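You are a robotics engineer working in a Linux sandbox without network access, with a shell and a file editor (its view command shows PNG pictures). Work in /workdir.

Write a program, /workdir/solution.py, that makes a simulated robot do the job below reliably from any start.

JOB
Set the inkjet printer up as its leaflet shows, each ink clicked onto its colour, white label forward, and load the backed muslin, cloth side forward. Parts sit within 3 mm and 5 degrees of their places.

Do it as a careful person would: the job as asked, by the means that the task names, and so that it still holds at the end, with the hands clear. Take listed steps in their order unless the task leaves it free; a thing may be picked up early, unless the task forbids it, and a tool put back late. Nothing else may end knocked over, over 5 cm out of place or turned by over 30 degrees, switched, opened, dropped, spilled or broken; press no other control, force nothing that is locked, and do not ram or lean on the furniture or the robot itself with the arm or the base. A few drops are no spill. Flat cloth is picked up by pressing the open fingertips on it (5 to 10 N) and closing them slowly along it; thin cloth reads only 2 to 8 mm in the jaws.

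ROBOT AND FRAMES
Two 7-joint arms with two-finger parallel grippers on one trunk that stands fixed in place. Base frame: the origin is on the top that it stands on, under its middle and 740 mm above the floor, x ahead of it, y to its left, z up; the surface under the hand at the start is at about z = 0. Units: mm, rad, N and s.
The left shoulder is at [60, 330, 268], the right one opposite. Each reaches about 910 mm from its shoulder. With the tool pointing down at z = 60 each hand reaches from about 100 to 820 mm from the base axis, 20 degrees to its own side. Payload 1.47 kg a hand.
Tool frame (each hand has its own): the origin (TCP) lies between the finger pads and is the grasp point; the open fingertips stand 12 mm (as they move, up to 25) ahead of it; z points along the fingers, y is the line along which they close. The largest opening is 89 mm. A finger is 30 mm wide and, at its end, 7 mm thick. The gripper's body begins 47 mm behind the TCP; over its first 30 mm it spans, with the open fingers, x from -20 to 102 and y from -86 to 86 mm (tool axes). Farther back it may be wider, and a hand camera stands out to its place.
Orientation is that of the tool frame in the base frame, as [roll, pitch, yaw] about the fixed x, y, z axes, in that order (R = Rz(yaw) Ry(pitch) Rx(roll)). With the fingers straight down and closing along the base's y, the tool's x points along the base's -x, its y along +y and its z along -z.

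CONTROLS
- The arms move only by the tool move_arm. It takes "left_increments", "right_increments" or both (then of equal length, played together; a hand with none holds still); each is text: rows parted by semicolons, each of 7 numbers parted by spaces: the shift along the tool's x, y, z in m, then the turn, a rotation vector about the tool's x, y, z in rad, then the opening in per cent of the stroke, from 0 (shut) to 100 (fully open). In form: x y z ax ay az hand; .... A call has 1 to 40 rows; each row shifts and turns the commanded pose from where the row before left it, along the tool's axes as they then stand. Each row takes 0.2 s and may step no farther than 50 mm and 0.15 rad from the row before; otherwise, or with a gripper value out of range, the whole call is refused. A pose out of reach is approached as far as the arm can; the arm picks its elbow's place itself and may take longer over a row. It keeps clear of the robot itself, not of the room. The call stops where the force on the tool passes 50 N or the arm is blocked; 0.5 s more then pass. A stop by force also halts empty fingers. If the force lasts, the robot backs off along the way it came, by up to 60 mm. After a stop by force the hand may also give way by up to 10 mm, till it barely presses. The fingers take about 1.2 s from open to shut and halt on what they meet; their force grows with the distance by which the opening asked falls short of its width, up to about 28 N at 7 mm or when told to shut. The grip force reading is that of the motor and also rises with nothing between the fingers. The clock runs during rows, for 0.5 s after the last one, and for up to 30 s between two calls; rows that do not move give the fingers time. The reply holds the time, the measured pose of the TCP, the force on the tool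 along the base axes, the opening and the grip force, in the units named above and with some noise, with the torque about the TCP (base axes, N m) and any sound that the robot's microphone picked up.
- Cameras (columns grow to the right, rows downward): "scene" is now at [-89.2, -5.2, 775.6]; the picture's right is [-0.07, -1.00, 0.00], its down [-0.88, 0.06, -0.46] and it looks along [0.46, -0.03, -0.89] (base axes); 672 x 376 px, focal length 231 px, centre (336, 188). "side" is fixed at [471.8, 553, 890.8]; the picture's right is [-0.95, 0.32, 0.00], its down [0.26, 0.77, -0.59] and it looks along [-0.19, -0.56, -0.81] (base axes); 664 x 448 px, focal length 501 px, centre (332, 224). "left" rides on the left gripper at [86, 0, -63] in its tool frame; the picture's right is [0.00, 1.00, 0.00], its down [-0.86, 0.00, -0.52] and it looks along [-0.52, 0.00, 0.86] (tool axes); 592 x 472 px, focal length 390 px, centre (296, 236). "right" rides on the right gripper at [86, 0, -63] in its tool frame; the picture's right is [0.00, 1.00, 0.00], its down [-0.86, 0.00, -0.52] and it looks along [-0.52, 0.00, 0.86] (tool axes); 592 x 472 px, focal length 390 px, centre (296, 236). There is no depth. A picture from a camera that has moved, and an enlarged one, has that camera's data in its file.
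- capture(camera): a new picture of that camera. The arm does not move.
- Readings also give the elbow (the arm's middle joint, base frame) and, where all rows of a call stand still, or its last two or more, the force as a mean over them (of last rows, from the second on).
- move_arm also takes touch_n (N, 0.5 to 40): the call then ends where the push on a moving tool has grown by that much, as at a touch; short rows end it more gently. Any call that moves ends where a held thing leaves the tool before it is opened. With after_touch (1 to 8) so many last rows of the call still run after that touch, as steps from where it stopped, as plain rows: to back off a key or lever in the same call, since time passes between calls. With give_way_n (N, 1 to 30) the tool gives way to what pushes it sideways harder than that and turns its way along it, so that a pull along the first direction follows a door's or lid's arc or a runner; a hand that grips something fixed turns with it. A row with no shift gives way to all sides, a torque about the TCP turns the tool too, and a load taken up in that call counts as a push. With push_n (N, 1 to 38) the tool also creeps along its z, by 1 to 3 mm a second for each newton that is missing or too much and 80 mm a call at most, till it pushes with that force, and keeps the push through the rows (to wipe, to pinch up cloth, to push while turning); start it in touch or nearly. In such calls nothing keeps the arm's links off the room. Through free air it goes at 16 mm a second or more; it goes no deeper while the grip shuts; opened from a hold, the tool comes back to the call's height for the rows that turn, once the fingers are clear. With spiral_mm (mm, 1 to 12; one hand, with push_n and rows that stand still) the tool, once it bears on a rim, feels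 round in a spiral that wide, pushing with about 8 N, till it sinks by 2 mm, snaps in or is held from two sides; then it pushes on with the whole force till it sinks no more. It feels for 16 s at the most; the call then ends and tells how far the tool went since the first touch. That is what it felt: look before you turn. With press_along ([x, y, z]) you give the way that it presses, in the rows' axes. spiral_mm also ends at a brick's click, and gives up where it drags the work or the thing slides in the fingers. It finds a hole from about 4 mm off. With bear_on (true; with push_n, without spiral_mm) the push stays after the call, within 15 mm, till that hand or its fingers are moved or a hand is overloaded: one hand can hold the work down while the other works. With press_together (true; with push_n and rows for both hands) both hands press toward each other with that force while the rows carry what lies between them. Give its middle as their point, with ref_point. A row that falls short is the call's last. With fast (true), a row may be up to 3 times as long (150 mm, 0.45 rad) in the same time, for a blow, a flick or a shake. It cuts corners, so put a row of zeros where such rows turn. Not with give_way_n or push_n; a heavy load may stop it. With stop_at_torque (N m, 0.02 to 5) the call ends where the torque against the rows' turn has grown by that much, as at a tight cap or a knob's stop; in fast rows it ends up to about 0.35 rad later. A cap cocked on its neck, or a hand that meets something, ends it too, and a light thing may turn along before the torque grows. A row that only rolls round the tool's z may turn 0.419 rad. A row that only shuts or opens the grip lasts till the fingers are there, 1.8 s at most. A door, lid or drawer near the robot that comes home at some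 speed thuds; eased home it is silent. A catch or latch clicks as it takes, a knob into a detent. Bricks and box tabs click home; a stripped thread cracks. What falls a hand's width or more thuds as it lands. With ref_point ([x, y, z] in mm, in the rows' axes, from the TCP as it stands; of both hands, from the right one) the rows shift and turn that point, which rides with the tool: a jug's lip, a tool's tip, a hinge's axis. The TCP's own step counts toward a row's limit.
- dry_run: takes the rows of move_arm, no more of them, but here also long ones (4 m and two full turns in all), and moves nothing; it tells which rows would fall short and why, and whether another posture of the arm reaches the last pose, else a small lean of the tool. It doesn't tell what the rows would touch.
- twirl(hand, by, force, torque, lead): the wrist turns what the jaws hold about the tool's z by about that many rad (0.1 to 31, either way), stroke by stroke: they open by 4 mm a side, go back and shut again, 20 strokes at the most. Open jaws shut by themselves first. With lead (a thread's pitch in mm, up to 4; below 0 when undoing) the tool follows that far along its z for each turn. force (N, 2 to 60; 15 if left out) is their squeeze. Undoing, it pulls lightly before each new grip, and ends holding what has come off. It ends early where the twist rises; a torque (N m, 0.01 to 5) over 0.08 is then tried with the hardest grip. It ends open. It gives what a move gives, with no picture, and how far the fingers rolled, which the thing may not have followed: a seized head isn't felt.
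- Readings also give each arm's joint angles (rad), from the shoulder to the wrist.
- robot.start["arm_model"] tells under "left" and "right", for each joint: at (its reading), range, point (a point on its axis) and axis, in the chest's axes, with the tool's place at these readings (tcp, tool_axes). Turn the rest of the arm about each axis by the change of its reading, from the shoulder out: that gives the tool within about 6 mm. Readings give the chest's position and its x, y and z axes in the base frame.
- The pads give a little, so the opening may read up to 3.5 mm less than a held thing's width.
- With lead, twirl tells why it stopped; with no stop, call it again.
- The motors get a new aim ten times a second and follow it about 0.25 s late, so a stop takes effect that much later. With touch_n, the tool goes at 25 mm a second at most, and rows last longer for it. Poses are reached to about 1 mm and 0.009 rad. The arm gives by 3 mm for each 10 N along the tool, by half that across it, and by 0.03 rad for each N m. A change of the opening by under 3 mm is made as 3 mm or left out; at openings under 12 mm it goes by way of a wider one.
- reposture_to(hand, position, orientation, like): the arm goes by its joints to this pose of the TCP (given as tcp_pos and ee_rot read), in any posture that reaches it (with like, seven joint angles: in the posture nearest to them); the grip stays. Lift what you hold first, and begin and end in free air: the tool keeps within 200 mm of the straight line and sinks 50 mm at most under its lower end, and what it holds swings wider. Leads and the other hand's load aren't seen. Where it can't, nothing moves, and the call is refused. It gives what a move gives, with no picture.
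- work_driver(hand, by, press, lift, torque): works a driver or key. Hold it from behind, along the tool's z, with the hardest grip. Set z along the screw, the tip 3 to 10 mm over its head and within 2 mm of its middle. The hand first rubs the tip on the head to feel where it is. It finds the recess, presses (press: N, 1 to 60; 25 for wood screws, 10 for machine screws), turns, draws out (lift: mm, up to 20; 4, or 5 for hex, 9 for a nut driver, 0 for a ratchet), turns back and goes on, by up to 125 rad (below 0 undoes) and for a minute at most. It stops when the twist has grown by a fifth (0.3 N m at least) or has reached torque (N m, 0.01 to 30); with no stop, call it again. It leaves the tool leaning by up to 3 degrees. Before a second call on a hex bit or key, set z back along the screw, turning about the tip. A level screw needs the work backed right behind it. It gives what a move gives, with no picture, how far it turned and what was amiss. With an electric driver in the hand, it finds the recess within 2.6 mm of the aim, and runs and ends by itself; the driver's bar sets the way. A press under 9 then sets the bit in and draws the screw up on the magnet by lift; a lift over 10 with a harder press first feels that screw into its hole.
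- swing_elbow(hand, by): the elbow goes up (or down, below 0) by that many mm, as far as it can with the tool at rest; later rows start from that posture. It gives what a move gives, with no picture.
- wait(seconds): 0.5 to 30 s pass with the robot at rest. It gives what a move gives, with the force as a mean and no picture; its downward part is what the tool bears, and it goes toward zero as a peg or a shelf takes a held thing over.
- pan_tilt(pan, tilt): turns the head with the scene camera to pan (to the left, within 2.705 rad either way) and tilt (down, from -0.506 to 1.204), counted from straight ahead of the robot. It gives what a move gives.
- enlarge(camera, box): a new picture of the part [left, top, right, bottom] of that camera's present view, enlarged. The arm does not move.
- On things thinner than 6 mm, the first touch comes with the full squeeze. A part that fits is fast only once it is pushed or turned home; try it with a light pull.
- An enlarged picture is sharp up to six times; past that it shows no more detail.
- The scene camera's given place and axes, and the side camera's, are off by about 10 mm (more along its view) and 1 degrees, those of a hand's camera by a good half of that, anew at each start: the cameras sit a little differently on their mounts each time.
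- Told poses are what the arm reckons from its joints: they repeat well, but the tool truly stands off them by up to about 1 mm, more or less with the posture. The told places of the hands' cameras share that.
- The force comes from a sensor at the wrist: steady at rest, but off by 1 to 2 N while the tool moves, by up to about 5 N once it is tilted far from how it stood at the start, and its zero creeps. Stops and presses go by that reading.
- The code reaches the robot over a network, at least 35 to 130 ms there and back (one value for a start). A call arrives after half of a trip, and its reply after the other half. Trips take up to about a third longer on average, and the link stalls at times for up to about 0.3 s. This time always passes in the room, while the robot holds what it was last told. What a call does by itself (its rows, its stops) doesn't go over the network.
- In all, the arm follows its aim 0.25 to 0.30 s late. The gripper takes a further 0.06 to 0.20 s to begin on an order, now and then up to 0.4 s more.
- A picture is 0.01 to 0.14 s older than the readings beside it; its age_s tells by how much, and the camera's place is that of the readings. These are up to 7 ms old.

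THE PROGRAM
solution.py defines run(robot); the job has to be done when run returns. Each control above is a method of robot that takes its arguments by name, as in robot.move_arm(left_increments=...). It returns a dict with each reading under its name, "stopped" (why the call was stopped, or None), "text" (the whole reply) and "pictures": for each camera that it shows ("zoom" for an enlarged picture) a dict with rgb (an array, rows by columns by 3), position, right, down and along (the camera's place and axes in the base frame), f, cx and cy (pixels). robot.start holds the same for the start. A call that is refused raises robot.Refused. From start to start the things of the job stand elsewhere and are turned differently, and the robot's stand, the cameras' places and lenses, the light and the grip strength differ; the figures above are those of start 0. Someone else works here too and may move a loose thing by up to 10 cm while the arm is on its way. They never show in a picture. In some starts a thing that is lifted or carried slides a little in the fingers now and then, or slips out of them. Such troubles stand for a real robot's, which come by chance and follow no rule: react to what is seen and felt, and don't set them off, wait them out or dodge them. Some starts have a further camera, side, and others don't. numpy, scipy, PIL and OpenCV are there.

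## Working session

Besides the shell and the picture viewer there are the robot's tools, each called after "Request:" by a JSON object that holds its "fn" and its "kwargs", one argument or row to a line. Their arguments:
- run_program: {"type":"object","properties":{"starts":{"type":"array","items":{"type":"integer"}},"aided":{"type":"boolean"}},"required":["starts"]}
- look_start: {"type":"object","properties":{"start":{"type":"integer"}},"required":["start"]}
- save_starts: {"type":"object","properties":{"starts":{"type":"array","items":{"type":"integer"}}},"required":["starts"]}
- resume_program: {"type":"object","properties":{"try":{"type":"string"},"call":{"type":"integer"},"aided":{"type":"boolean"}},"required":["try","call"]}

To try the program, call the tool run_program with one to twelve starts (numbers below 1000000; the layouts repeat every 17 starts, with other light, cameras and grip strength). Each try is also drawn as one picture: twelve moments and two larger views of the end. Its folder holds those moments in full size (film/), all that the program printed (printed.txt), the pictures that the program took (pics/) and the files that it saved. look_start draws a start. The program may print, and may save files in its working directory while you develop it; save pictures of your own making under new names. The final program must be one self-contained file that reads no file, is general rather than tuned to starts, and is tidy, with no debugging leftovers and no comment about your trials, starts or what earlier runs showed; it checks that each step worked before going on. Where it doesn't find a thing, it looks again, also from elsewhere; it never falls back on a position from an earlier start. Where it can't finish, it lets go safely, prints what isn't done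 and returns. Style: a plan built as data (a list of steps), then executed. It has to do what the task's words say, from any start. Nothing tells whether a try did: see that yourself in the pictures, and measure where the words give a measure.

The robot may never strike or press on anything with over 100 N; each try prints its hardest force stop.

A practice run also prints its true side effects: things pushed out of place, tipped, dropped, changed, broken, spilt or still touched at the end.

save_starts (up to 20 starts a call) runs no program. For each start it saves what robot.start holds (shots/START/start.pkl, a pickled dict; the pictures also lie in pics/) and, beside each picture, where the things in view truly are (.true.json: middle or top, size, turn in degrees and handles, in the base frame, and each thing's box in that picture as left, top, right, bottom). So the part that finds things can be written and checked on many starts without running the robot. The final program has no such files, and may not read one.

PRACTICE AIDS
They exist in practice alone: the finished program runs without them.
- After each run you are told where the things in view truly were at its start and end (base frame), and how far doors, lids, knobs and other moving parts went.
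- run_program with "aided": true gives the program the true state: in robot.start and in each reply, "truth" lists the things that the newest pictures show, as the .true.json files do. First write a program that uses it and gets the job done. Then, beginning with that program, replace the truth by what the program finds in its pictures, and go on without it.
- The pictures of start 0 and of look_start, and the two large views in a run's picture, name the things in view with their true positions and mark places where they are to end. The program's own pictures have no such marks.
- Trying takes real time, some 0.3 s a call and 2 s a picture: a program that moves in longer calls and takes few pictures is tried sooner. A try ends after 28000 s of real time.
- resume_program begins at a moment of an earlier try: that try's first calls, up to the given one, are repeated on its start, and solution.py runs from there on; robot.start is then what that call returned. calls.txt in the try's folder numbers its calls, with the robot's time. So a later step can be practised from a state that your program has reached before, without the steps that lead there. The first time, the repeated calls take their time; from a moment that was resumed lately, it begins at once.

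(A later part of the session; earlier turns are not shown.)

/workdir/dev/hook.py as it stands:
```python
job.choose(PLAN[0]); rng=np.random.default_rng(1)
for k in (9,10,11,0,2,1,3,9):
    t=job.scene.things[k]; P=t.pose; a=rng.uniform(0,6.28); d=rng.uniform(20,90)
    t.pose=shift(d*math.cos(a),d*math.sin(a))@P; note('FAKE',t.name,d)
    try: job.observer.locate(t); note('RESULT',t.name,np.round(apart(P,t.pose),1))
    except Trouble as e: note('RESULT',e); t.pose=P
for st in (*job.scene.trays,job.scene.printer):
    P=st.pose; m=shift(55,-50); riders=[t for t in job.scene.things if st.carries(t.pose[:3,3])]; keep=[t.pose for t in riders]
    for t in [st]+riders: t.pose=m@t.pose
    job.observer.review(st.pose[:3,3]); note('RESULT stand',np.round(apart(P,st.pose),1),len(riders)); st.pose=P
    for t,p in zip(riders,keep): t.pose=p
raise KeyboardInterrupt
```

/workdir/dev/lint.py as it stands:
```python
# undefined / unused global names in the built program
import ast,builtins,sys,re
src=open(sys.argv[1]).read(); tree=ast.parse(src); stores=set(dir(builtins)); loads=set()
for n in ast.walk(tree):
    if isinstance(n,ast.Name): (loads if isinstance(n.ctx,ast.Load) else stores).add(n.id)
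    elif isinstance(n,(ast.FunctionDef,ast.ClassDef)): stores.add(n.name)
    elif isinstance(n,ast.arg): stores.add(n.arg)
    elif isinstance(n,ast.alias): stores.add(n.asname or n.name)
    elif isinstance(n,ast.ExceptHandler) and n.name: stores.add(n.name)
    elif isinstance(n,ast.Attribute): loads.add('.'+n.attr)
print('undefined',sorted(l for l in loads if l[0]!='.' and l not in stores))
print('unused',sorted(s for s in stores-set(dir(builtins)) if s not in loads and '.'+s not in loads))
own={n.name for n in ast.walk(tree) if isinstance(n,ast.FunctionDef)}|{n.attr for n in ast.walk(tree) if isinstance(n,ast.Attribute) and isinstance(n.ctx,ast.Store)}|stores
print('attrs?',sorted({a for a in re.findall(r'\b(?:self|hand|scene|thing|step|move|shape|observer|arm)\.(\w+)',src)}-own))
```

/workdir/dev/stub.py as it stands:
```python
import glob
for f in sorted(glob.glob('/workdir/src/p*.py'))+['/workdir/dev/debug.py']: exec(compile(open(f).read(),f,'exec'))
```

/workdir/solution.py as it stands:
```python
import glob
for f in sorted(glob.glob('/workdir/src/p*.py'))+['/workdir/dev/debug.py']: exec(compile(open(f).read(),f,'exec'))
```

```bash
cd /workdir && sed -n 1,260p src/p8*.py
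```

```text
# ---------------------------------------------------------------- the plan

INKS = {'black': (0.2, 0.2, 0.21), 'grey': (0.58, 0.6, 0.64), 'blue': (0.2, 0.66, 0.95),
        'pink': (0.88, 0.3, 0.62), 'yellow': (1.02, 0.9, 0.15), 'red': (0.82, 0.27, 0.19)}


@dataclass(eq=False)
class Step:
    """One thing to put in its seat. Steps with the same number in the leaflet may come in any order."""
    number: int
    name: str
    shape: Shape
    seat: tuple
    depth: float
    host: Shape = PRINTER
    ends: tuple = EITHER_END[:1]
    drop: float = 0.3
    play: tuple = (1.0, 1.0)
    slack: float = 4.0
    second_eye: bool = False
    ink: str = None
    lean: np.ndarray = None
    tolerance: tuple = (2.8, 4.5)


PLAN = [
    Step(2, 'feed roller', ROLLER, (0, 22, 66), depth=14),
    Step(3, 'waste pad', PAD, (72, -36, 56), depth=20, ends=EITHER_END),
    Step(4, 'print head', HEAD, (-35, -36, 48), depth=12),
    *[Step(5, f'{ink} ink', CARTRIDGE, (x, 0, 14), depth=17, host=HEAD, drop=11, play=(1, 1.5), slack=1.5, ink=ink)
      for ink, x in zip(INKS, SLOTS)],
    Step(6, 'cover', COVER, (0, -17, 100.5), depth=4, ends=EITHER_END, play=(0.5, 0.5), slack=1.2, second_eye=True),
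    Step(7, 'sheet support', SUPPORT, (0, 84, 121), depth=27, ends=EITHER_END, play=(2, 2), second_eye=True),
    Step(8, 'muslin sheet', SHEET, (0, 64, 124), depth=45, drop=1.0, play=(2, 1.5), second_eye=True,
         lean=shift(0, 1.3, -74) @ turn('x', -0.6) @ shift(z=74), tolerance=(4.5, 2.25)),
]


# ---------------------------------------------------------------- the job

FAIR_COST, DEAR_COST = 12, 24


class Blocked(Trouble):
    """No grip fits a thing where it lies."""


@dataclass
class Move:
    hand: Hand
    grip: Grip
    goal: np.ndarray
    cost: float

    @classmethod
    def cheapest(cls, hand, grips, goals, costs):
        """A list of the best move in a table of costs by goal and grip; empty if none can be made."""
        goal, grip = np.unravel_index(costs.argmin(), costs.shape)
        return [cls(hand, grips[grip], goals[goal], costs.min())] if np.isfinite(costs.min()) else []


def mismatch(tint, ink):
    """How unlike an ink's colour a tint is, allowing for some glare."""
    if tint is None:
        return 0.6
    return min(np.linalg.norm(np.log((tint + 0.1) / ((np.array(INKS[ink]) + glare) / (1 + glare) + 0.1))) + glare / 2
               for glare in (0, 0.1, 0.2, 0.35))


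class Job:
    def __init__(self, robot):
        self.scene = Scene([Thing('ink cartridge' if step.ink else step.name, step.shape) for step in PLAN])
        self.hands = {name: Hand(robot, name, self.scene) for name in HANDS}
        self.hands['left'].other, self.hands['right'].other = self.hands['right'], self.hands['left']
        self.observer = Observer(self.scene, self.hands)
        self.undone, self.setbacks, self.pressed = list(PLAN), [], set()

    @property
    def loose(self):
        return [thing for thing in self.scene.things if thing.seat is None]

    def host(self, step):
        return next(thing for thing in (self.scene.printer, *self.scene.things) if thing.shape is step.host)

    def seats(self, step):
        return [self.host(step).pose @ shift(*step.seat) @ end for end in step.ends]

    def _match(self, step):
        things = [thing for thing in self.loose if thing.shape is step.shape]
        if not step.ink:
            return things[0]
        inks = [other.ink for other in self.undone if other.ink]
        _, order = linear_sum_assignment([[mismatch(thing.tint, ink) for thing in things] for ink in inks])
        return things[order[inks.index(step.ink)]]

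    def choose(self, step):
        """The thing for a step, after a close look at every loose thing whose place is in doubt."""
        for thing in self.loose:
            if not thing.inspected:
                with contextlib.suppress(Trouble):
                    self.observer.locate(thing)
                thing.inspected = True
        if self._match(step).pose is None:
            self.observer.locate(self._match(step))
        thing = self._match(step)
        if thing.pose is None:
            raise Lost(f'the {step.name} was not found')
        return thing

    def _costs(self, hand, thing, poses, grips, margin=APPROACH):
        """The cost of each grip (columns) on the thing at each pose (rows)."""
        tools = (np.reshape(poses, (-1, 1, 4, 4)) @ np.array([grip.pose for grip in grips])).reshape(-1, 4, 4)
        obstacles = self.scene.solids([thing]) + hand.other.arm.column
        costs = hand.costs(tools, list(grips) * len(poses), margin, obstacles)
        for failed_hand, failed, penalty in self.setbacks:
            costs[(np.abs(tools - failed) < [0.2, 0.2, 0.2, 15]).all((1, 2)) & (failed_hand is hand)] += penalty
        return costs.reshape(len(poses), len(grips))

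    @contextlib.contextmanager
    def trying(self, hand, tool):
        """Make a tool pose dearer for later plans if going there ends in trouble."""
        try:
            yield
        except Trouble as trouble:
            self.setbacks.append((hand, tool, 25 if isinstance(trouble, OutOfReach) else 4))
            raise

    def vetted(self, planner, thing, *arguments):
        """The best move of a planner for which the robot itself knows the postures; None if there is none."""
        for _ in range(8):
            move = planner(thing, *arguments)
            if not move:
                break
            move.hand.other.park()
            tools = [pose @ move.grip.pose for pose in (thing.pose, move.goal)]
            barred = [(move.hand, tool, math.inf) for tool in tools if not move.hand.can_reach(tool)]
            note('plan', planner.__name__, move.hand.name, move.cost, *tools, 'BARRED' * len(barred))
            if not barred:
                return move
            self.setbacks += barred
        return None

    def _rests(self, hand, thing, sides):
        """The poses in which a thing may be stood on free spots, with each of the sides up."""
        return [shift(*place) @ shift(z=thing.shape.height(side)) @ turn('z', yaw) @ side
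                for place in self.scene.free_places(thing, hand.arm.foot) for side in sides for yaw in range(0, 360, 30)]

    def plan_seating(self, thing, step):
        """The best move of a thing straight into its seat; None if there is none."""
        goals, grips, moves = [shift(z=step.drop) @ seat for seat in self.seats(step)], thing.shape.seating_grips, []
        releases = {hand: self._costs(hand, thing, goals, grips, RELEASE) for hand in self.hands.values()}
        if np.isinf(list(releases.values())).all():
            for other in self.loose:
                other.inspected = False
            raise Trouble(f'no hand has room at the seat of the {step.name}')
        for hand, costs in releases.items():
            moves += Move.cheapest(hand, grips, goals, self._costs(hand, thing, [thing.pose], grips) + costs)
        return min(moves, key=lambda move: move.cost, default=None)

    def plan_regrasp(self, thing):
        """The first of the cheapest chain of moves between free spots that leaves a thing ready to be seated."""
        shape, grips, moves = thing.shape, thing.shape.grips, []
        for hand in self.observer.hands_for(thing.pose[:3, 3]):
            picks = self._costs(hand, thing, [thing.pose], grips)
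            for sides in (shape.sides[:1], shape.sides) if np.isfinite(picks).any() else ():
                rests = [rest for rest in self._rests(hand, thing, sides) if max(apart(rest, thing.pose)) > 20]
                if not rests or any(move.cost < FAIR_COST for move in moves):
                    break
                costs = self._costs(hand, thing, rests, grips) + 1
                ahead = costs[:, :len(shape.seating_grips)].min(1, keepdims=True)
                for _ in range(2):
                    ahead = np.minimum(ahead, (costs + (costs + ahead).min(0)).min(1, keepdims=True))
                moves += Move.cheapest(hand, grips, rests, picks + costs + ahead)
        return min(moves, key=lambda move: move.cost, default=None)

    def plan_drag(self, thing):
        """A slide of a thing under the shut fingertips, to where a grip fits it; None if there is none."""
        top = shift(*thing.pose[:2, 3], carry(thing.pose, thing.shape.corners)[:, 2].max() + 3)
        grips = [Grip(inverse(thing.pose) @ top @ turn('z', yaw) @ turn('y', 180 + lean) @ shift(15 * np.sign(lean), 0, -tip_reach(0)), 0)
                 for yaw in range(0, 360, 15) for lean in (-45, -30, -15, 0, 15, 30)]
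        obstacles = self.scene.solids([thing]) + sum((hand.arm.column for hand in self.hands.values()), NOTHING)
        raised, goals = shift(z=1.5) @ thing.pose, []
        for angle, length in itertools.product(np.radians(range(0, 360, 30)), (30, 60)):
            path = [shift(*share * length * np.array([math.cos(angle), math.sin(angle)])) for share in (0, 0.2, 0.5, 1)]
            room = thing.shape.solid.at(np.array(path) @ raised).clearance(obstacles)
            if room.min() > min(room[0], 1) - 0.2 and room[-1] > 1:
                goals.append(path[-1] @ thing.pose)
        if not goals or thing.shape.height(thing.pose) > 12:
            return None
        ahead = np.min([self._costs(hand, thing, goals, thing.shape.grips) for hand in self.hands.values()], (0, 2))
        moves = [move for hand in self.hands.values() for move in Move.cheapest(
            hand, grips, goals, self._costs(hand, thing, [thing.pose], grips) + self._costs(hand, thing, goals, grips) + ahead[:, None])]
        return min(moves, key=lambda move: move.cost, default=None)

    def approach(self, thing, move):
        """Hover over a thing, see that it is still there, and come down to the grip, feeling for anything in the way."""
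        hand, grip, shape = move.hand, move.grip, thing.outline
        hand.other.park()
        hand.open_to(grip.opening(APPROACH))
        hand.hover(thing.pose @ grip.pose)
        pictures, bodies = [hand.snap()], self.scene.bodies([thing])
        pose = fit(shape, thing.pose, pictures, bodies, (1.5, 1.5, 0.1, 1e-3, 1e-3, 0.02), reaches=(3, 1.5, 1))
        score = agreement(shape, pose, pictures, bodies)
        note('hover', thing, pose, score, pictures[0], hand.name, hand.pose[:3, 2])
        thing.inspected = thing.clicked = False
        if score < GONE or apart(pose, thing.pose)[0] > 3.5:
            raise Trouble(f'the {thing.name} is no longer where it was')
        thing.pose, goal = pose, pose @ grip.pose
        hand.align(shift(z=HOVER) @ goal)
        if not hand.can_glide(goal):
            raise OutOfReach(f'the {hand.name} arm cannot come down to the {thing.name}')
        if hand.feel_to(goal, step=3.0):
            hand.feel_to(goal, 4.0)
        if apart(hand.pose, goal)[0] > 2.5:
            hand.rise()
            for other in self.loose:
                other.inspected = False
            raise Trouble(f'the fingers met something on their way to the {thing.name}')

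    def pick(self, thing, move):
        with self.trying(move.hand, thing.pose @ move.grip.pose):
            self.approach(thing, move)
            thing.former = [thing.pose, move.goal]
            taken = move.hand.take(thing, move.grip)
            move.hand.rise()
            if not taken:
                raise Trouble(f'the fingers missed the {thing.name}')

    def shift_over(self, thing, move):
        """Pick a thing up and stand it on a free spot."""
        self.pick(thing, move)
        with self.trying(move.hand, move.goal @ move.grip.pose):
            self.set_down(move.hand, move.goal)

    def drag(self, thing, move):
        """Bear lightly on a thing with the shut fingertips and slide it along."""
        hand = move.hand
        with self.trying(hand, thing.pose @ move.grip.pose):
            self.approach(thing, move)
        hand.open_to(0)
        if hand.feel_to(shift(z=-8) @ hand.pose, 4.0, 1.0):
            hand.feel_to(shift(*(move.goal - thing.pose)[:2, 3], -3.5) @ hand.pose, 25.0, 3.0)
            note('drag', hand.reading[hand.name + '_contact_force'])
            thing.pose = move.goal
        hand.rise()

    def check_hold(self, hand, pictures):
        """See how the thing lies in the fingers, where it may have slid and turned."""
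        thing, bodies, fits = hand.held, self.scene.bodies([hand.held]), []
        shape = replace(thing.outline, spacing=thing.shape.spacing / 2, say=6)
        sideways = (0,) if thing.shape is CARTRIDGE and len(pictures) < 2 else (0, -3.5, 3.5, -7, 7)
        spread = (max(*sideways, 0.4) / 2, 1, 3, 0.002, 0.06, 0.002)
        for x, z, angle in itertools.product(sideways, (0, -3.5, 3.5, 7), (0, -8, 8)):
            guess = hand.pose @ shift(x, 0, z + 15) @ turn('y', angle) @ shift(z=-15) @ hand.hold
            pose = fit(shape, guess, pictures, bodies, spread, hand.pose, (2.5, 1.5, 1))
            fits.append((agreement(shape, pose, pictures, bodies, 0.3) - 0.007 * sum(apart(pose, thing.pose)), pose))
        score, pose = max(fits, key=lambda pair: pair[0])
        note('hold', thing, pose, score, *pictures, untwist(inverse(hand.pose @ hand.hold) @ pose))
```

```bash
cd /workdir && sed -n 261,520p src/p8*.py; cat dev/debug.py dev/build.py dev/sum.sh
```

```text
        if score > 0.25:
            thing.pose, hand.hold = pose, inverse(hand.pose) @ pose

    def see_printer(self, picture, spread):
        """Where a picture shows the printer, or where it is thought to be if too little of it is in view."""
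        printer = self.scene.printer
        bodies = self.scene.bodies([printer])
        pose = fit(PRINTER, printer.pose, [picture], bodies, spread, reaches=(3.5, 2, 1.5, 1))
        score = agreement(PRINTER, pose, [picture], bodies)
        note('host', printer, pose, score, picture, untwist(inverse(printer.pose) @ pose), len(visible_edges(PRINTER, pose, picture, bodies)[0]))
        if score < GONE and len(visible_edges(PRINTER, pose, picture, bodies)[0]) > 60:
            raise Trouble('the printer is no longer where it was')
        return pose if score > SEEN else printer.pose

    def check_seats(self, picture):
        """Bring the poses of the printer and of what sits in it into line with the camera that guides a part in."""
        self.scene.printer.pose = self.see_printer(picture, (1.5, 1.5, 1e-3, 1e-5, 1e-5, 0.0075))
        for thing in (thing for thing in self.scene.things if thing.seat is not None):
            thing.pose = self.scene.printer.pose @ thing.seat
            if thing.shape is HEAD:
                bodies = self.scene.bodies([thing])
                pose = fit(HEAD, thing.pose, [picture], bodies, (0.3, 0.3, 1e-3, 1e-5, 1e-5, 0.0015), reaches=(1.1, 1.5, 1))
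                thing.pose = pose if agreement(HEAD, pose, [picture], bodies) > SEEN else thing.pose

    def second_look(self, hand):
        """A picture of what a hand holds from the other hand, placed by where it shows the printer."""
        pose, printer = hand.held.pose, self.scene.printer
        broad = pose[:3, np.ptp(hand.held.shape.corners, axis=0).argmin()]
        outline, screens = carry(pose, hand.held.shape.corners), hand.boxes() + self.scene.bodies([hand.held])
        picture = hand.other.look(pose[:3, 3] - [0, 0, 30], 330, (40, 55, 70), lambda eye: 2 * abs(unit(eye - pose[:3, 3]) @ broad)
                                  - 4 * screens.hide(outline, eye).mean())
        hand.other.park()
        if not picture:
            return []
        shown = self.see_printer(picture, (2, 2, 0.7, 0.002, 0.002, 0.006))
        picture.told = printer.pose @ inverse(shown) @ picture.told
        return [picture]

    def set_down(self, hand, goal, anyhow=False):
        """Stand the held thing on a free spot, or anyhow on whatever it meets there, and let go of it."""
        hand.hover(goal @ inverse(hand.hold))
        self.check_hold(hand, [hand.snap()])
        tool = goal @ inverse(hand.hold)
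        hand.align(shift(z=HOVER) @ tool)
        if not hand.feel_to(shift(z=8) @ tool, step=4.0):
            hand.feel_to(shift(z=-1) @ tool, 4.0, 1.0)
        note('down', hand.held, hand.held.pose, hand.pose[2, 3] - tool[2, 3])
        if hand.pose[2, 3] - tool[2, 3] > 5 and not anyhow:
            hand.rise()
            raise Trouble('the spot was not free')
        hand.let_go()
        hand.rise()

    def insert(self, hand, step, end):
        """Lower the held thing into its seat. Where it lands on a rim, feel beside that, then look again."""
        def tool(offset=(0, 0), lean=np.eye(4)):
            beside = shift(*np.multiply(offset, step.play), step.drop)
            return self.host(step).pose @ shift(*step.seat) @ beside @ lean @ end @ inverse(hand.hold)

        def look(twice):
            picture = hand.snap()
            self.check_seats(picture)
            self.check_hold(hand, [picture] + (self.second_look(hand) if twice else []))

        def probe(offset):
            hand.align(shift(z=clear) @ tool(offset))
            hand.feel_to(tool(offset), 4.0, 1.0)
            note('insert', offset, hand.pose[2, 3] - tool()[2, 3], untwist(inverse(self.seats(step)[0]) @ hand.held.pose), hand.reading[hand.name + '_contact_force'])
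            return hand.pose[2, 3] - tool()[2, 3]

        clear = step.depth - step.drop + 4
        hand.hover(tool())
        for attempt in range(3):
            twice = step.second_eye or attempt > 0
            look(twice)
            hand.align(shift(z=HOVER) @ tool())
            if hand.feel_to(shift(z=clear + 3) @ tool(), step=4.0):
                hand.rise()
                raise Trouble(f'something is in the way of the {step.name}')
            if not twice:
                look(twice)
            untried, heights, best = list(itertools.product(range(-2, 3), repeat=2)), {}, (0, 0)
            while len(heights) < 5 + 4 * attempt and heights.get(best, math.inf) > step.slack:
                offset = min(untried, key=lambda offset: math.dist(offset, best) + 0.01 * abs(offset[1]))
                untried.remove(offset)
                heights[offset] = probe(offset)
                best = offset if heights[offset] < heights[best] - 1 or heights[offset] <= step.slack else best
            if step.ink and heights[best] < 3.5:
                if best != offset:
                    probe(best)
                hand.feel_to(shift(z=-15) @ hand.pose, 32.0, 1.0)
                heights[best] = hand.pose[2, 3] - tool()[2, 3] + step.slack + 1
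                note('wedge', hand.pose[2, 3] - tool()[2, 3], hand.reading[hand.name + '_contact_force'], hand.reading['stopped'])
            if heights[best] <= step.slack:
                if step.lean is not None:
                    hand.align(shift(z=3) @ tool(best, step.lean))
                    hand.feel_to(shift(z=-2.5) @ tool(best, step.lean), 3.0, 1.0)
                    note('lean', untwist(inverse(self.seats(step)[0]) @ hand.held.pose), hand.reading[hand.name + '_contact_force'], hand.reading['stopped'])
                hand.let_go()
                hand.rise()
                return
            hand.glide(shift(z=clear + 3) @ tool(best), 5.0)
            hand.glide(shift(z=HOVER) @ tool(), 15.0)
        raise Trouble(f'the {step.name} does not go into its seat')

    def click(self, hand, thing, step):
        """Press a cartridge home with the shut fingertips, and feel how high it then stands."""
        seat = self.seats(step)[0]
        grips = pinch((0, 0, 20), 'x', 0)
        top = seat @ grips[self._costs(hand, thing, [shift(z=4) @ seat], grips).argmin()].pose
        if apart(hand.pose, top)[1] > 20 or apart(hand.pose, top)[0] > 100:
            hand.other.park()
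            hand.hover(top)
        hand.open_to(0)
        hand.align(shift(z=22) @ top)
        for presses in range(3):
            hand.feel_to(shift(z=-4) @ top, 4.0, 1.0)
            height = hand.pose[2, 3] - top[2, 3]
            note('top', height, hand.reading[hand.name + '_contact_force'])
            if presses == 2 or not 2.2 < height < 14.5:
                break
            hand.feel_to(shift(z=-24) @ top, 40.0, 1.0, give_way_n=1)
            note('push', hand.pose[2, 3] - top[2, 3], hand.reading[hand.name + '_contact_force'])
            hand.glide(shift(z=16) @ top)
        hand.rise()
        thing.pose, thing.inspected, thing.clicked = shift(z=max(height, 0)) @ seat, False, abs(height) < 2.2

    def misplacement(self, thing, step):
        """How far a thing is from its seat: across, upward and in degrees."""
        seat = min(self.seats(step), key=lambda seat: apart(seat, thing.pose)[1])
        offset = thing.pose[:3, 3] - seat[:3, 3]
        return np.linalg.norm(offset[:2]), offset[2], apart(seat, thing.pose)[1]

    def free(self, thing):
        """Slide a thing that no grip fits into the open, or else move its nearest loose neighbour away."""
        move = self.vetted(self.plan_drag, thing)
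        if move:
            return self.drag(thing, move)
        others = [other for other in self.loose if other is not thing and other.pose is not None]
        for other in sorted(others, key=lambda other: thing.solid.clearance(other.solid, 80)):
            move = thing.solid.clearance(other.solid, 80) < 60 and self.vetted(self.plan_regrasp, other)
            if move:
                return self.shift_over(other, move)
        thing.inspected = False
        raise Trouble(f'no grip fits the {thing.name} where it lies')

    def advance(self, step):
        """Bring a step nearer its end by one move; tell whether its thing is seen to sit in its seat."""
        thing = self.choose(step)
        across, upward, degrees = self.misplacement(thing, step)
        note('advance', step.name, thing.tint, across, upward, degrees)
        if across < step.tolerance[0] and degrees < step.tolerance[1] and thing.oriented:
            if thing.clicked or (upward < 2.8 and not step.ink):
                seat = min(self.seats(step), key=lambda seat: apart(seat, thing.pose)[1])
                thing.pose, thing.seat = seat, inverse(self.scene.printer.pose) @ seat
                return True
            if step.ink and upward < 15 and step not in self.pressed:
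                self.pressed.add(step)
                self.click(self.observer.hands_for(thing.pose[:3, 3])[0], thing, step)
                return False
        self.pressed.discard(step)
        space = Boxes(step.shape.solid.frames @ shift(z=20), step.shape.solid.halves + [0, 0, 20]).at(self.seats(step)[0])
        intruders = [other for other in self.loose if other is not thing and other.pose is not None and other.solid.clearance(space) < 1]
        thing = intruders[0] if intruders else thing
        move = thing.oriented and not intruders and self.vetted(self.plan_seating, thing, step)
        if move:
            self.pick(thing, move)
            with self.trying(move.hand, move.goal @ move.grip.pose):
                self.insert(move.hand, step, step.ends[np.argmin([apart(seat, move.goal)[1] for seat in self.seats(step)])])
            if step.ink:
                self.click(move.hand, thing, step)
            return False
        move = self.vetted(self.plan_regrasp, thing)
        if not move:
            raise Blocked(thing)
        slide = move.cost > DEAR_COST and self.vetted(self.plan_drag, thing)
        if slide and slide.cost < move.cost:
            self.drag(thing, slide)
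        else:
            self.shift_over(thing, move)
        return False

    def put_away(self):
        """Set down whatever a hand still holds, where it came from or else on a free spot."""
        for hand in (hand for hand in self.hands.values() if hand.held):
            thing, grip = hand.held, Grip(inverse(hand.hold), hand.grip.width)
            goals = self._rests(hand, thing, [levelled(thing.pose) * [1, 1, 1, 0] + np.diag([0, 0, 0, 1])])
            goals = [goals[k] for k in np.argsort(self._costs(hand, thing, goals, [grip], RELEASE)[:, 0])[:2]]
            for attempt, goal in enumerate([hand.source, *goals, hand.source]):
                if hand.held:
                    with contextlib.suppress(Trouble):
                        self.set_down(hand, goal, anyhow=attempt > 1)

    def work_through(self, steps):
        """Do steps of one number: first those whose things stand upright, last those whose things lie wedged."""
        moves, blocked = dict.fromkeys(steps, 0), 0
        with contextlib.suppress(Trouble):
            steps = sorted(steps, key=lambda step: self.choose(step).pose[2, 2] < 0.9)
        while steps:
            step = steps[0]
            moves[step] += 1
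            if moves[step] > 14:
                raise Trouble(f'the {step.name} could not be put in its seat')
            try:
                try:
                    if self.advance(step):
                        self.undone.remove(steps.pop(0))
                    blocked = 0
                except Blocked as block:
                    blocked += 1
                    if blocked < len(steps):
                        steps.append(steps.pop(0))
                    else:
                        self.free(*block.args)
            except Trouble as trouble:
                print(f'{step.name}: {trouble}')
                moves[step] += 5 * isinstance(trouble, Lost)
                self.withdraw()
                if any(hand.held for hand in self.hands.values()):
                    raise
                self.observer.review(self.scene.printer.pose[:3, 3])

    def withdraw(self):
        """Empty both hands and take them out of the way."""
        self.put_away()
        for hand in 2 * list(self.hands.values()):
            with contextlib.suppress(Trouble):
                hand.park()


def run(robot):
    job = Job(robot)
    try:
        job.observer.explore()
        for _, steps in itertools.groupby(PLAN, key=lambda step: step.number):
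            job.work_through(list(steps))
    except Trouble as trouble:
        print(f'Stopped: {trouble}')
    job.withdraw()
    print('Not done: ' + ', '.join(step.name for step in job.undone) if job.undone else 'All steps are done.')
# development wrapper: logs notes, saves overlays and snapshots; executed after the sources
import pickle,os,time,builtins,traceback
np.set_printoptions(suppress=True,precision=2,linewidth=200)
_moves=open('moves.txt','w',buffering=1); _log=open('log.txt','w',buffering=1); _S=dict(calls=0,t=0,truth={},n=0,job=None,snap=0)
def _fmt(a):
    if isinstance(a,Thing): return a.name
    if isinstance(a,(float,np.floating)): return f'{a:.2f}'
    if isinstance(a,np.ndarray) and a.shape==(4,4):
        return f"({a[0,3]:.1f},{a[1,3]:.1f},{a[2,3]:.1f}|{math.degrees(math.atan2(a[1,0],a[0,0])):.0f}/{math.degrees(math.acos(np.clip(a[2,2],-1,1))):.0f})"
    if isinstance(a,np.ndarray) and a.shape==(6,): return '[%.1f %.1f %.1f|%.1f %.1f %.1f]'%(*a[:3],*np.degrees(a[3:]))
    return ' '.join(str(a).split())
def note(*a):
    out=[]
    for x in a:
        if isinstance(x,Picture):
            _S['n']+=1; im=(255*(x.rgb[...,::-1]/255.)**.7).astype(np.uint8).copy(); th,P=a[1],a[2]
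            for u in x.project(carry(P,visible_edges(th.outline,P,x,_S['job'].scene.bodies([th]))[0])): cv2.circle(im,tuple(int(round(v*16)) for v in u),16,(0,255,0),-1,cv2.LINE_AA,4)
            cv2.imwrite(f"o{_S['n']:03d}.jpg",im); out.append(f"o{_S['n']}")
        else: out.append(_fmt(x))
    if len(a)>2 and isinstance(a[1],Thing) and _S['truth']:
        c=min(_S['truth'].values(),key=lambda t:np.linalg.norm(a[2][:3,3]-t['centre'])); out.append(f"~{c['name'][:6]}{_fmt(a[2][:3,3]-c['centre'])}")
    _log.write(f"{_S['calls']} {_S['t']:.0f}s "+' '.join(out)+'\n')
_O=dict(cpu=700,troubles=8,only=range(9),quiet=True); _O.update(eval(open('/workdir/dev/opts.txt').read()))
def print(*a):
    note('PRINT',*a); _S['troubles']=_S.get('troubles',0)+1
    if not _O['quiet'] or str(a[0]).startswith(('Stopped','All')): builtins.print(*a)
class _Proxy:
    def __init__(s,r): s._r=r; s.start=r.start; s.Refused=r.Refused
    def __getattr__(s,n):
        f=getattr(s._r,n)
        def g(**k):
            _S['calls']+=1
            try: o=f(**k)
            except s.Refused as e: _S['calls']-=1; note('REFUSED',n,str(e)[:200]); raise
            _S['t']=o.get('time_s',_S['t'])
            h=k.get('hand') or next((x for x in HANDS if x+'_increments' in k),None)
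            if h and h+'_tcp_pos' in o:
                rows=np.array([[float(v) for v in q.split()] for q in k[h+'_increments'].split(';')]) if h+'_increments' in k else None
                what=f"{len(rows)}r {(rows[:,:3].sum(0)*1000).round(1)} {rows[:,3:6].sum(0).round(2)} g{rows[-1,6]:.0f}" if rows is not None else np.round(k.get('position',0),1)
                _moves.write(' '.join(f"{_S['calls']} {n[:4]} {h[0]} {what} {[(a,b) for a,b in k.items() if a.endswith('_n')] or ''} -> {o[h+'_tcp_pos']} {o[h+'_ee_rot']} F{o[h+'_contact_force']} gap{o[h+'_finger_gap']} q{np.round(o[h+'_joint angles'],2)} {str(o.get('stopped') or '')[:60]}".split())+'\n')
            for t in o.get('truth') or []: _S['truth'][t['name']]=t
            if o.get('stopped') and 'touch_n' not in k or o.get('heard'): note('EVENT',n,o.get('stopped'),o.get('heard'))
            return o
        return g
_run=run; _Job=Job
class Job(_Job):
    def __init__(s,robot): _Job.__init__(s,robot); _S['job']=s
    def advance(s,step):
        st=dict(things=[dict(t.__dict__,shape=None) for t in s.scene.things],printer=s.scene.printer.pose,trays=[t.pose for t in s.scene.trays],
                keep=(s.scene.keep_out.frames,s.scene.keep_out.halves),fit=(s.scene.fittings.frames,s.scene.fittings.halves),shirt=(s.scene.shirt.frames,s.scene.shirt.halves),undone=[p.name for p in s.undone],
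                cams={n:(h.camera.seat,h.camera.offset,h.opening) for n,h in s.hands.items()},start=_S['start'])
        pickle.dump(st,open(f"state{_S['calls']}.pkl",'wb')); note('STATE',step.name)
        if time.process_time()>_O['cpu'] or _S.get('troubles',0)>_O['troubles']: raise KeyboardInterrupt('dev limit')
        return _Job.advance(s,step)
    def work_through(s,steps):
        if steps[0].number in _O['only']: _Job.work_through(s,steps)
def _restore(job,st):
    for t,d in zip(job.scene.things,st['things']): 
        t.__dict__.update(d,shape=t.shape)
        if d.get('seated') and t.seat is None:
            p=min((p for p in PLAN if p.shape is t.shape),key=lambda p:apart(st['printer']@shift(*(p.seat if not p.ink else np.add(p.seat,(-35,-36,48)))),t.pose)[0])
            t.seat=min((shift(*(p.seat if not p.ink else np.add(p.seat,(-35,-36,48))))@e for e in p.ends),key=lambda s:apart(st['printer']@s,t.pose)[1])
    sc=job.scene; sc.printer.pose=st['printer']; sc.trays=[Thing('tray',TRAY,p) for p in sorted(st['trays'],key=lambda p:p[1,3])]; sc.shirt=Boxes(*st['shirt']) if 'shirt' in st else NOTHING; sc.keep_out=Boxes(*st['keep']); sc.fittings=Boxes(*st['fit'])
    job.undone=[p for p in PLAN if p.name in st['undone']]
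    for n,h in job.hands.items(): h.camera.seat,h.camera.offset,h.opening=st['cams'][n]
def run(robot):
    r=_Proxy(robot); t0=time.process_time()
    try:
        if 'arm_model' in robot.start and robot.start['time_s']<1:
            _S['start']={k:v for k,v in robot.start.items() if k!='pictures'}; _S['start']['pictures']={h:dict(robot.start['pictures'][h],rgb=np.zeros((472,592,3),np.uint8)[:,:,:0]) for h in HANDS}
            _run(r)
        else:
            K=os.getcwd().split('start')[-1].split('_')[0]; path=[p for p in open('/workdir/dev/resume.txt').read().split() if f'start{K}' in p][-1]
            st=pickle.load(open(path,'rb')); _S['start']=st['start']; _S['calls']=int(path.split('state')[-1][:-4]); r.start=st['start']; job=Job(r); _restore(job,st)
            for h in job.hands.values(): h.reading=robot.start
            if os.path.exists('/workdir/dev/hook.py'): exec(compile(open("/workdir/dev/hook.py").read(),"hook","exec"),dict(globals(),job=job,robot=r))
            try:
                for _,steps in itertools.groupby(list(job.undone),key=lambda step:step.number): job.work_through(list(steps))
            except Trouble as e: print('Stopped:',e)
            job.withdraw(); print('undone',[p.name for p in job.undone])
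    except KeyboardInterrupt: note('DEV LIMIT'); builtins.print('dev limit')
    except Exception: note('CRASH'); _log.write(traceback.format_exc()); builtins.print('CRASH',traceback.format_exc()[-300:])
    note('END cpu',time.process_time()-t0)
import glob,re,sys
text=''.join(open(f).read() for f in sorted(glob.glob('/workdir/src/p*.py')))
text=''.join(l for l in text.splitlines(True) if not l.strip().startswith('note('))
compile(text,'solution.py','exec')
open(sys.argv[1] if len(sys.argv)>1 else '/workdir/solution.py','w').write(text)
print(len(text.splitlines()),'lines; longest',max(map(len,text.splitlines())))
# usage: sum.sh dir pattern-start n
grep -v " view \|marks\|inspected\|STATE\| host \| second " $1/log.txt | sed -n "/$2/,\$p" | sed 's/ink cartridge/ink/; s/  */ /g; s/EVENT move_arm//; s/the commanded pose is now the measured one//; s/ [0-9]*s / /; s/\[\([^]]*\)\] \[[-0-9., ]*\]$/[\1]/' | cut -c1-${4:-120} | head -$3
```

```bash
cd /workdir && echo /workdir/runs/031_start28/state213.pkl > dev/resume.txt && ls runs/031_start28/*.pkl | head -3; cmp dev/stub.py solution.py; python3 dev/build.py /tmp/s.py && python3 dev/lint.py /tmp/s.py
```

```text
runs/031_start28/state1063.pkl
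runs/031_start28/state1070.pkl
runs/031_start28/state1091.pkl
1981 lines; longest 152
undefined []
unused ['_', '__add__', '__init__', '__post_init__', 'run']
attrs? []
```

Request:
{"fn": "resume_program", "kwargs": {
  "try": "031_start28",
  "call": 213,
  "aided": true
}}

```text
start 28: the program ran to its end; ended at 703 s after 280 calls; force stops 0; side effects: none; picture: runs/033_start28/film.png
truly, at the start (base frame, mm): inkjet printer middle [225.0, 28.0, 48.0], turned -93.0 degrees; feed roller middle [390.0, -280.0, 22.0], turned -90.0 degrees; waste ink pad middle [255.0, -432.0, 22.0], turned 173.0 degrees; print head middle [320.0, -240.0, 17.0], turned -90.0 degrees; printer cover middle [227.0, 320.0, 16.0], turned -90.0 degrees; sheet support middle [390.0, 320.0, 59.0], turned -90.0 degrees; backed muslin sheet middle [342.0, 320.0, 80.0], turned -90.0 degrees; black ink cartridge middle [216.0, -203.0, 13.0], turned -51.0 degrees; grey ink cartridge middle [239.0, -346.0, 13.0], turned 121.0 degrees; blue ink cartridge middle [238.0, -257.0, 13.0], turned 84.0 degrees; pink ink cartridge middle [108.0, -456.0, 7.0], turned 111.0 degrees; yellow ink cartridge middle [195.0, -461.0, 7.0], turned 96.0 degrees; red ink cartridge middle [194.0, -333.0, 13.0], turned 10.0 degrees; green t-shirt middle [276.0, -562.0, 32.0], its own corners (two of the hem, then the upper outer ends) [[280.0, -641.0, 1.0], [272.0, -569.0, 1.0], [374.0, -513.0, 1.0], [199.0, -617.0, 1.0]], the middle of its top edge [298.0, -478.0, 5.0], 20% lying open
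truly, at the end (base frame, mm): inkjet printer middle [225.0, 28.0, 48.0], turned -93.0 degrees; feed roller middle [390.0, -280.0, 22.0], turned -90.0 degrees; waste ink pad middle [255.0, -432.0, 22.0], turned 173.0 degrees; print head middle [320.0, -240.0, 17.0], turned -90.0 degrees; printer cover middle [227.0, 320.0, 16.0], turned -90.0 degrees; sheet support middle [390.0, 320.0, 59.0], turned -90.0 degrees; backed muslin sheet middle [342.0, 320.0, 80.0], turned -90.0 degrees; black ink cartridge middle [216.0, -203.0, 13.0], turned -51.0 degrees; grey ink cartridge middle [239.0, -346.0, 13.0], turned 121.0 degrees; blue ink cartridge middle [238.0, -257.0, 13.0], turned 84.0 degrees; pink ink cartridge middle [108.0, -456.0, 7.0], turned 111.0 degrees; yellow ink cartridge middle [195.0, -461.0, 7.0], turned 96.0 degrees; red ink cartridge middle [194.0, -333.0, 13.0], turned 10.0 degrees; printer cover board middle [285.0, 320.0, 17.0], turned -90.0 degrees
dev limit
```

```bash
cd /workdir && grep "FAKE\|RESULT\|followed\|END" runs/033_start28/log.txt | cut -c1-140; mv dev/hook.py dev/hook_fake.txt
```

```text
213 0s FAKE cover 86.53
237 357s RESULT cover [1.9 0.5]
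237 357s FAKE sheet support 86.41
261 385s RESULT sheet support [0.1 0.2]
261 385s FAKE muslin sheet 49.63
294 427s RESULT muslin sheet [1. 0.1]
294 427s FAKE feed roller 48.64
329 476s RESULT feed roller [0.4 0. ]
329 476s FAKE print head 21.93
362 520s RESULT print head [0.1 0. ]
362 520s FAKE waste pad 57.67
386 557s RESULT waste pad [ 0.2 179.8]
386 557s FAKE ink cartridge 75.19
420 600s RESULT ink cartridge [0.3 0.1]
420 600s FAKE cover 51.74
460 657s RESULT cover [0.6 1. ]
471 671s followed tray (284.3,-279.7,0.0|90/0) (342.3,-330.2,0.0|90/0) ~ink ta[ -0.7 0.34 -15. ]
471 671s RESULT stand [3. 0.1] 6
482 687s followed tray (286.4,320.1,0.0|90/0) (340.9,270.6,0.0|90/0) ~printe[ 1.36 0.09 -17. ]
482 687s RESULT stand [0.7 0.3] 3
493 703s followed printer (225.6,28.1,0.0|-93/0) (281.8,-21.9,0.0|-93/0) ~inkjet[ 0.57 0.09 -48. ]
493 703s RESULT stand [1.2 0.1] 0
493 703s END cpu 39.94
```

```bash
cd /workdir && grep -H "slipped" runs/*/log.txt | cut -c1-130; ls -d runs/02[4-9]* runs/03* | tr '\n' ' '; for d in runs/029* runs/031*; do echo $d $(tail -1 $d/log.txt) $(stat -c %y $d/log.txt | cut -c12-19) $(stat -c %y $d/o001.jpg | cut -c12-19); done
```

```text
runs/012_start17/log.txt:183 273s PRINT feed roller: the feed roller slipped out of the fingers
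runs/014_start20/log.txt:401 563s PRINT print head: the print head slipped out of the fingers
runs/014_start20/log.txt:437 615s PRINT print head: the print head slipped out of the fingers
runs/015_start19/log.txt:1031 1318s PRINT yellow ink: the ink cartridge slipped out of the fingers
runs/016_start19/log.txt:1447 1863s PRINT yellow ink: the ink cartridge slipped out of the fingers
runs/016_start19/log.txt:1645 2112s PRINT yellow ink: the ink cartridge slipped out of the fingers
runs/017_start17/log.txt:276 448s PRINT feed roller: the feed roller slipped out of the fingers
runs/017_start18/log.txt:194 306s PRINT feed roller: the feed roller slipped out of the fingers
runs/017_start18/log.txt:364 620s PRINT feed roller: the feed roller slipped out of the fingers
runs/017_start19/log.txt:211 322s PRINT feed roller: the feed roller slipped out of the fingers
runs/017_start19/log.txt:348 528s PRINT feed roller: the feed roller slipped out of the fingers
runs/017_start24/log.txt:362 606s PRINT feed roller: the feed roller slipped out of the fingers
runs/017_start24/log.txt:861 1742s PRINT feed roller: the feed roller slipped out of the fingers
runs/017_start24/log.txt:1075 2172s PRINT feed roller: the feed roller slipped out of the fingers
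runs/017_start24/log.txt:1621 3436s PRINT feed roller: the feed roller slipped out of the fingers
runs/017_start24/log.txt:1718 3636s PRINT feed roller: the feed roller slipped out of the fingers
runs/022_start17/log.txt:367 548s T the muslin sheet slipped out of the fingers
runs/024_start17/log.txt:717 1024s PRINT blue ink: the ink cartridge slipped out of the fingers
runs/024_start17/log.txt:803 1140s PRINT blue ink: the ink cartridge slipped out of the fingers
runs/024_start17/log.txt:1201 1665s PRINT blue ink: the ink cartridge slipped out of the fingers
runs/024_start19/log.txt:1049 1475s PRINT red ink: the ink cartridge slipped out of the fingers
runs/024_start24/log.txt:880 1219s PRINT grey ink: the ink cartridge slipped out of the fingers
runs/024_start17 runs/024_start18 runs/024_start19 runs/024_start21 runs/024_start22 runs/024_start24 runs/025_start18 runs/026_start18 runs/027_start20 runs/027_start23 runs/027_start27 runs/027_start28 runs/027_start29 runs/027_start30 runs/027_start31 runs/027_start32 runs/027_start33 runs/028_start32 runs/030_start17 runs/030_start18 runs/030_start21 runs/030_start23 runs/030_start24 runs/030_start25 runs/030_start26 runs/030_start27 runs/030_start28 runs/030_start29 runs/030_start31 runs/030_start32 runs/031_start28 runs/031_start31 runs/032_start28 runs/033_start28 runs/029*
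runs/031_start28 1666 2465s END cpu 193.49 23:35:07 22:59:28
runs/031_start31 1211 1827s END cpu 126.71 23:26:51 22:59:21tail: cannot open 'runs/029*/log.txt' for reading: No such file or directory
stat: cannot statx 'runs/029*/log.txt': No such file or directory
stat: cannot statx 'runs/029*/o001.jpg': No such file or directory
```

```bash
cd /workdir && for d in runs/027* runs/024*; do echo $d $(tail -1 $d/log.txt) $(stat -c %y $d/o001.jpg | cut -c12-19) $(stat -c %y $d/log.txt | cut -c12-19) ; done; grep -B6 -A3 "slipped" runs/024_start24/log.txt runs/024_start19/log.txt | cut -c1-170 | sed 's/runs.024_//; s/log.txt//'
```

```text
runs/027_start20 1267 1903s END cpu 127.10 21:02:20 21:32:06
runs/027_start23 77 132s END cpu 73.34 21:01:15 21:01:18
runs/027_start27 456 706s END cpu 161.67 21:01:51 21:10:50
runs/027_start28 4 7s END cpu 0.39 20:56:21
runs/027_start29 949 1446s END cpu 136.11 21:01:26 21:20:52
runs/027_start30 1156 1829s END cpu 132.72 21:02:18 21:27:42
runs/027_start31 2231 3342s END cpu 397.39 21:02:16 21:49:19
runs/027_start32 809 1208s END cpu 108.43 21:02:26 21:17:08
runs/027_start33 1442 2208s END cpu 135.15 21:02:21 21:37:04
runs/024_start17 1203 1668s END cpu 133.25 19:33:11 20:00:45
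runs/024_start18 832 1180s END cpu 104.64 19:33:16 19:50:36
runs/024_start19 1436 1998s END cpu 136.51 19:32:36 20:06:48
runs/024_start21 1743 2443s END cpu 164.46 19:33:13 20:14:15
runs/024_start22 1885 2562s END cpu 161.22 19:33:05 20:20:00
runs/024_start24 1056 1446s END cpu 127.78 19:33:16 19:55:11
start24/-851 1184s view ink cartridge (305.1,-56.1,26.0|59/0) 0.89 o109 ~grey i[ 0.13 -0.11 0. ]
start24/-851 1184s marks [ 0.4 0.01 nan nan nan nan 0.08 -0.15]
start24/-851 1184s inspected ink cartridge (305.1,-56.1,26.0|59/0) 0.89 ~grey i[ 0.13 -0.11 0. ]
start24/-851 1184s advance grey ink [0.64 0.66 0.69] 252.89 -36.00 126.35
start24/-859 1194s hover ink cartridge (305.2,-56.2,26.0|59/0) 0.81 o110 right [ 0.01 0. -1. ] ~grey i[ 0.21 -0.21 0.01]
start24/-875 1213s hold ink cartridge (306.1,-54.4,96.9|0/0) 0.70 o111 [0.8 0.5 0.5|0.0 0.0 0.0] ~grey i[ 1.09 -0.36 0.9 ]
start24/:880 1219s PRINT grey ink: the ink cartridge slipped out of the fingers
start24/-882 1222s STATE grey ink
start24/-892 1235s spotted ink cartridge (305.5,-55.0,26.0|0/0) 0.85 ~grey i[ 0.52 -1. 0. ]
start24/-895 1237s view ink cartridge (305.4,-55.0,26.0|0/0) 0.86 o112 ~grey i[ 0.39 -0.99 0. ]
--
start19/-1029 1448s view ink cartridge (351.2,-280.1,26.0|-90/0) 0.85 o135 ~red in[ 1.18 -1.09 0. ]
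start19/-1029 1448s marks [ 0.89 -0.03 nan 0.03 nan nan nan nan]
start19/-1029 1448s inspected ink cartridge (351.2,-280.1,26.0|-90/0) 0.85 ~red in[ 1.18 -1.09 0. ]
start19/-1029 1448s advance red ink [0.83 0.28 0.23] 247.59 -36.00 5.89
start19/-1040 1463s hover ink cartridge (349.8,-280.2,26.0|-90/0) 0.80 o136 left [ 0. -0. -1.] ~red in[-0.19 -1.19 0. ]
start19/-1049 1475s EVENT move_arm stopped in row 5 (left hand): the held thing left the tool; the commanded pose is now the measured one None
start19/:1049 1475s PRINT red ink: the ink cartridge slipped out of the fingers
start19/-1052 1481s STATE red ink
start19/-1061 1491s spotted ink cartridge (356.2,-282.9,26.0|-89/0) 0.78 ~red in[ 1.16 -0.91 0. ]
start19/-1064 1494s view ink cartridge (356.7,-283.5,26.0|-89/0) 0.88 o137 ~red in[ 1.66 -1.54 0. ]stat: cannot statx 'runs/027_start28/o001.jpg': No such file or directory
```

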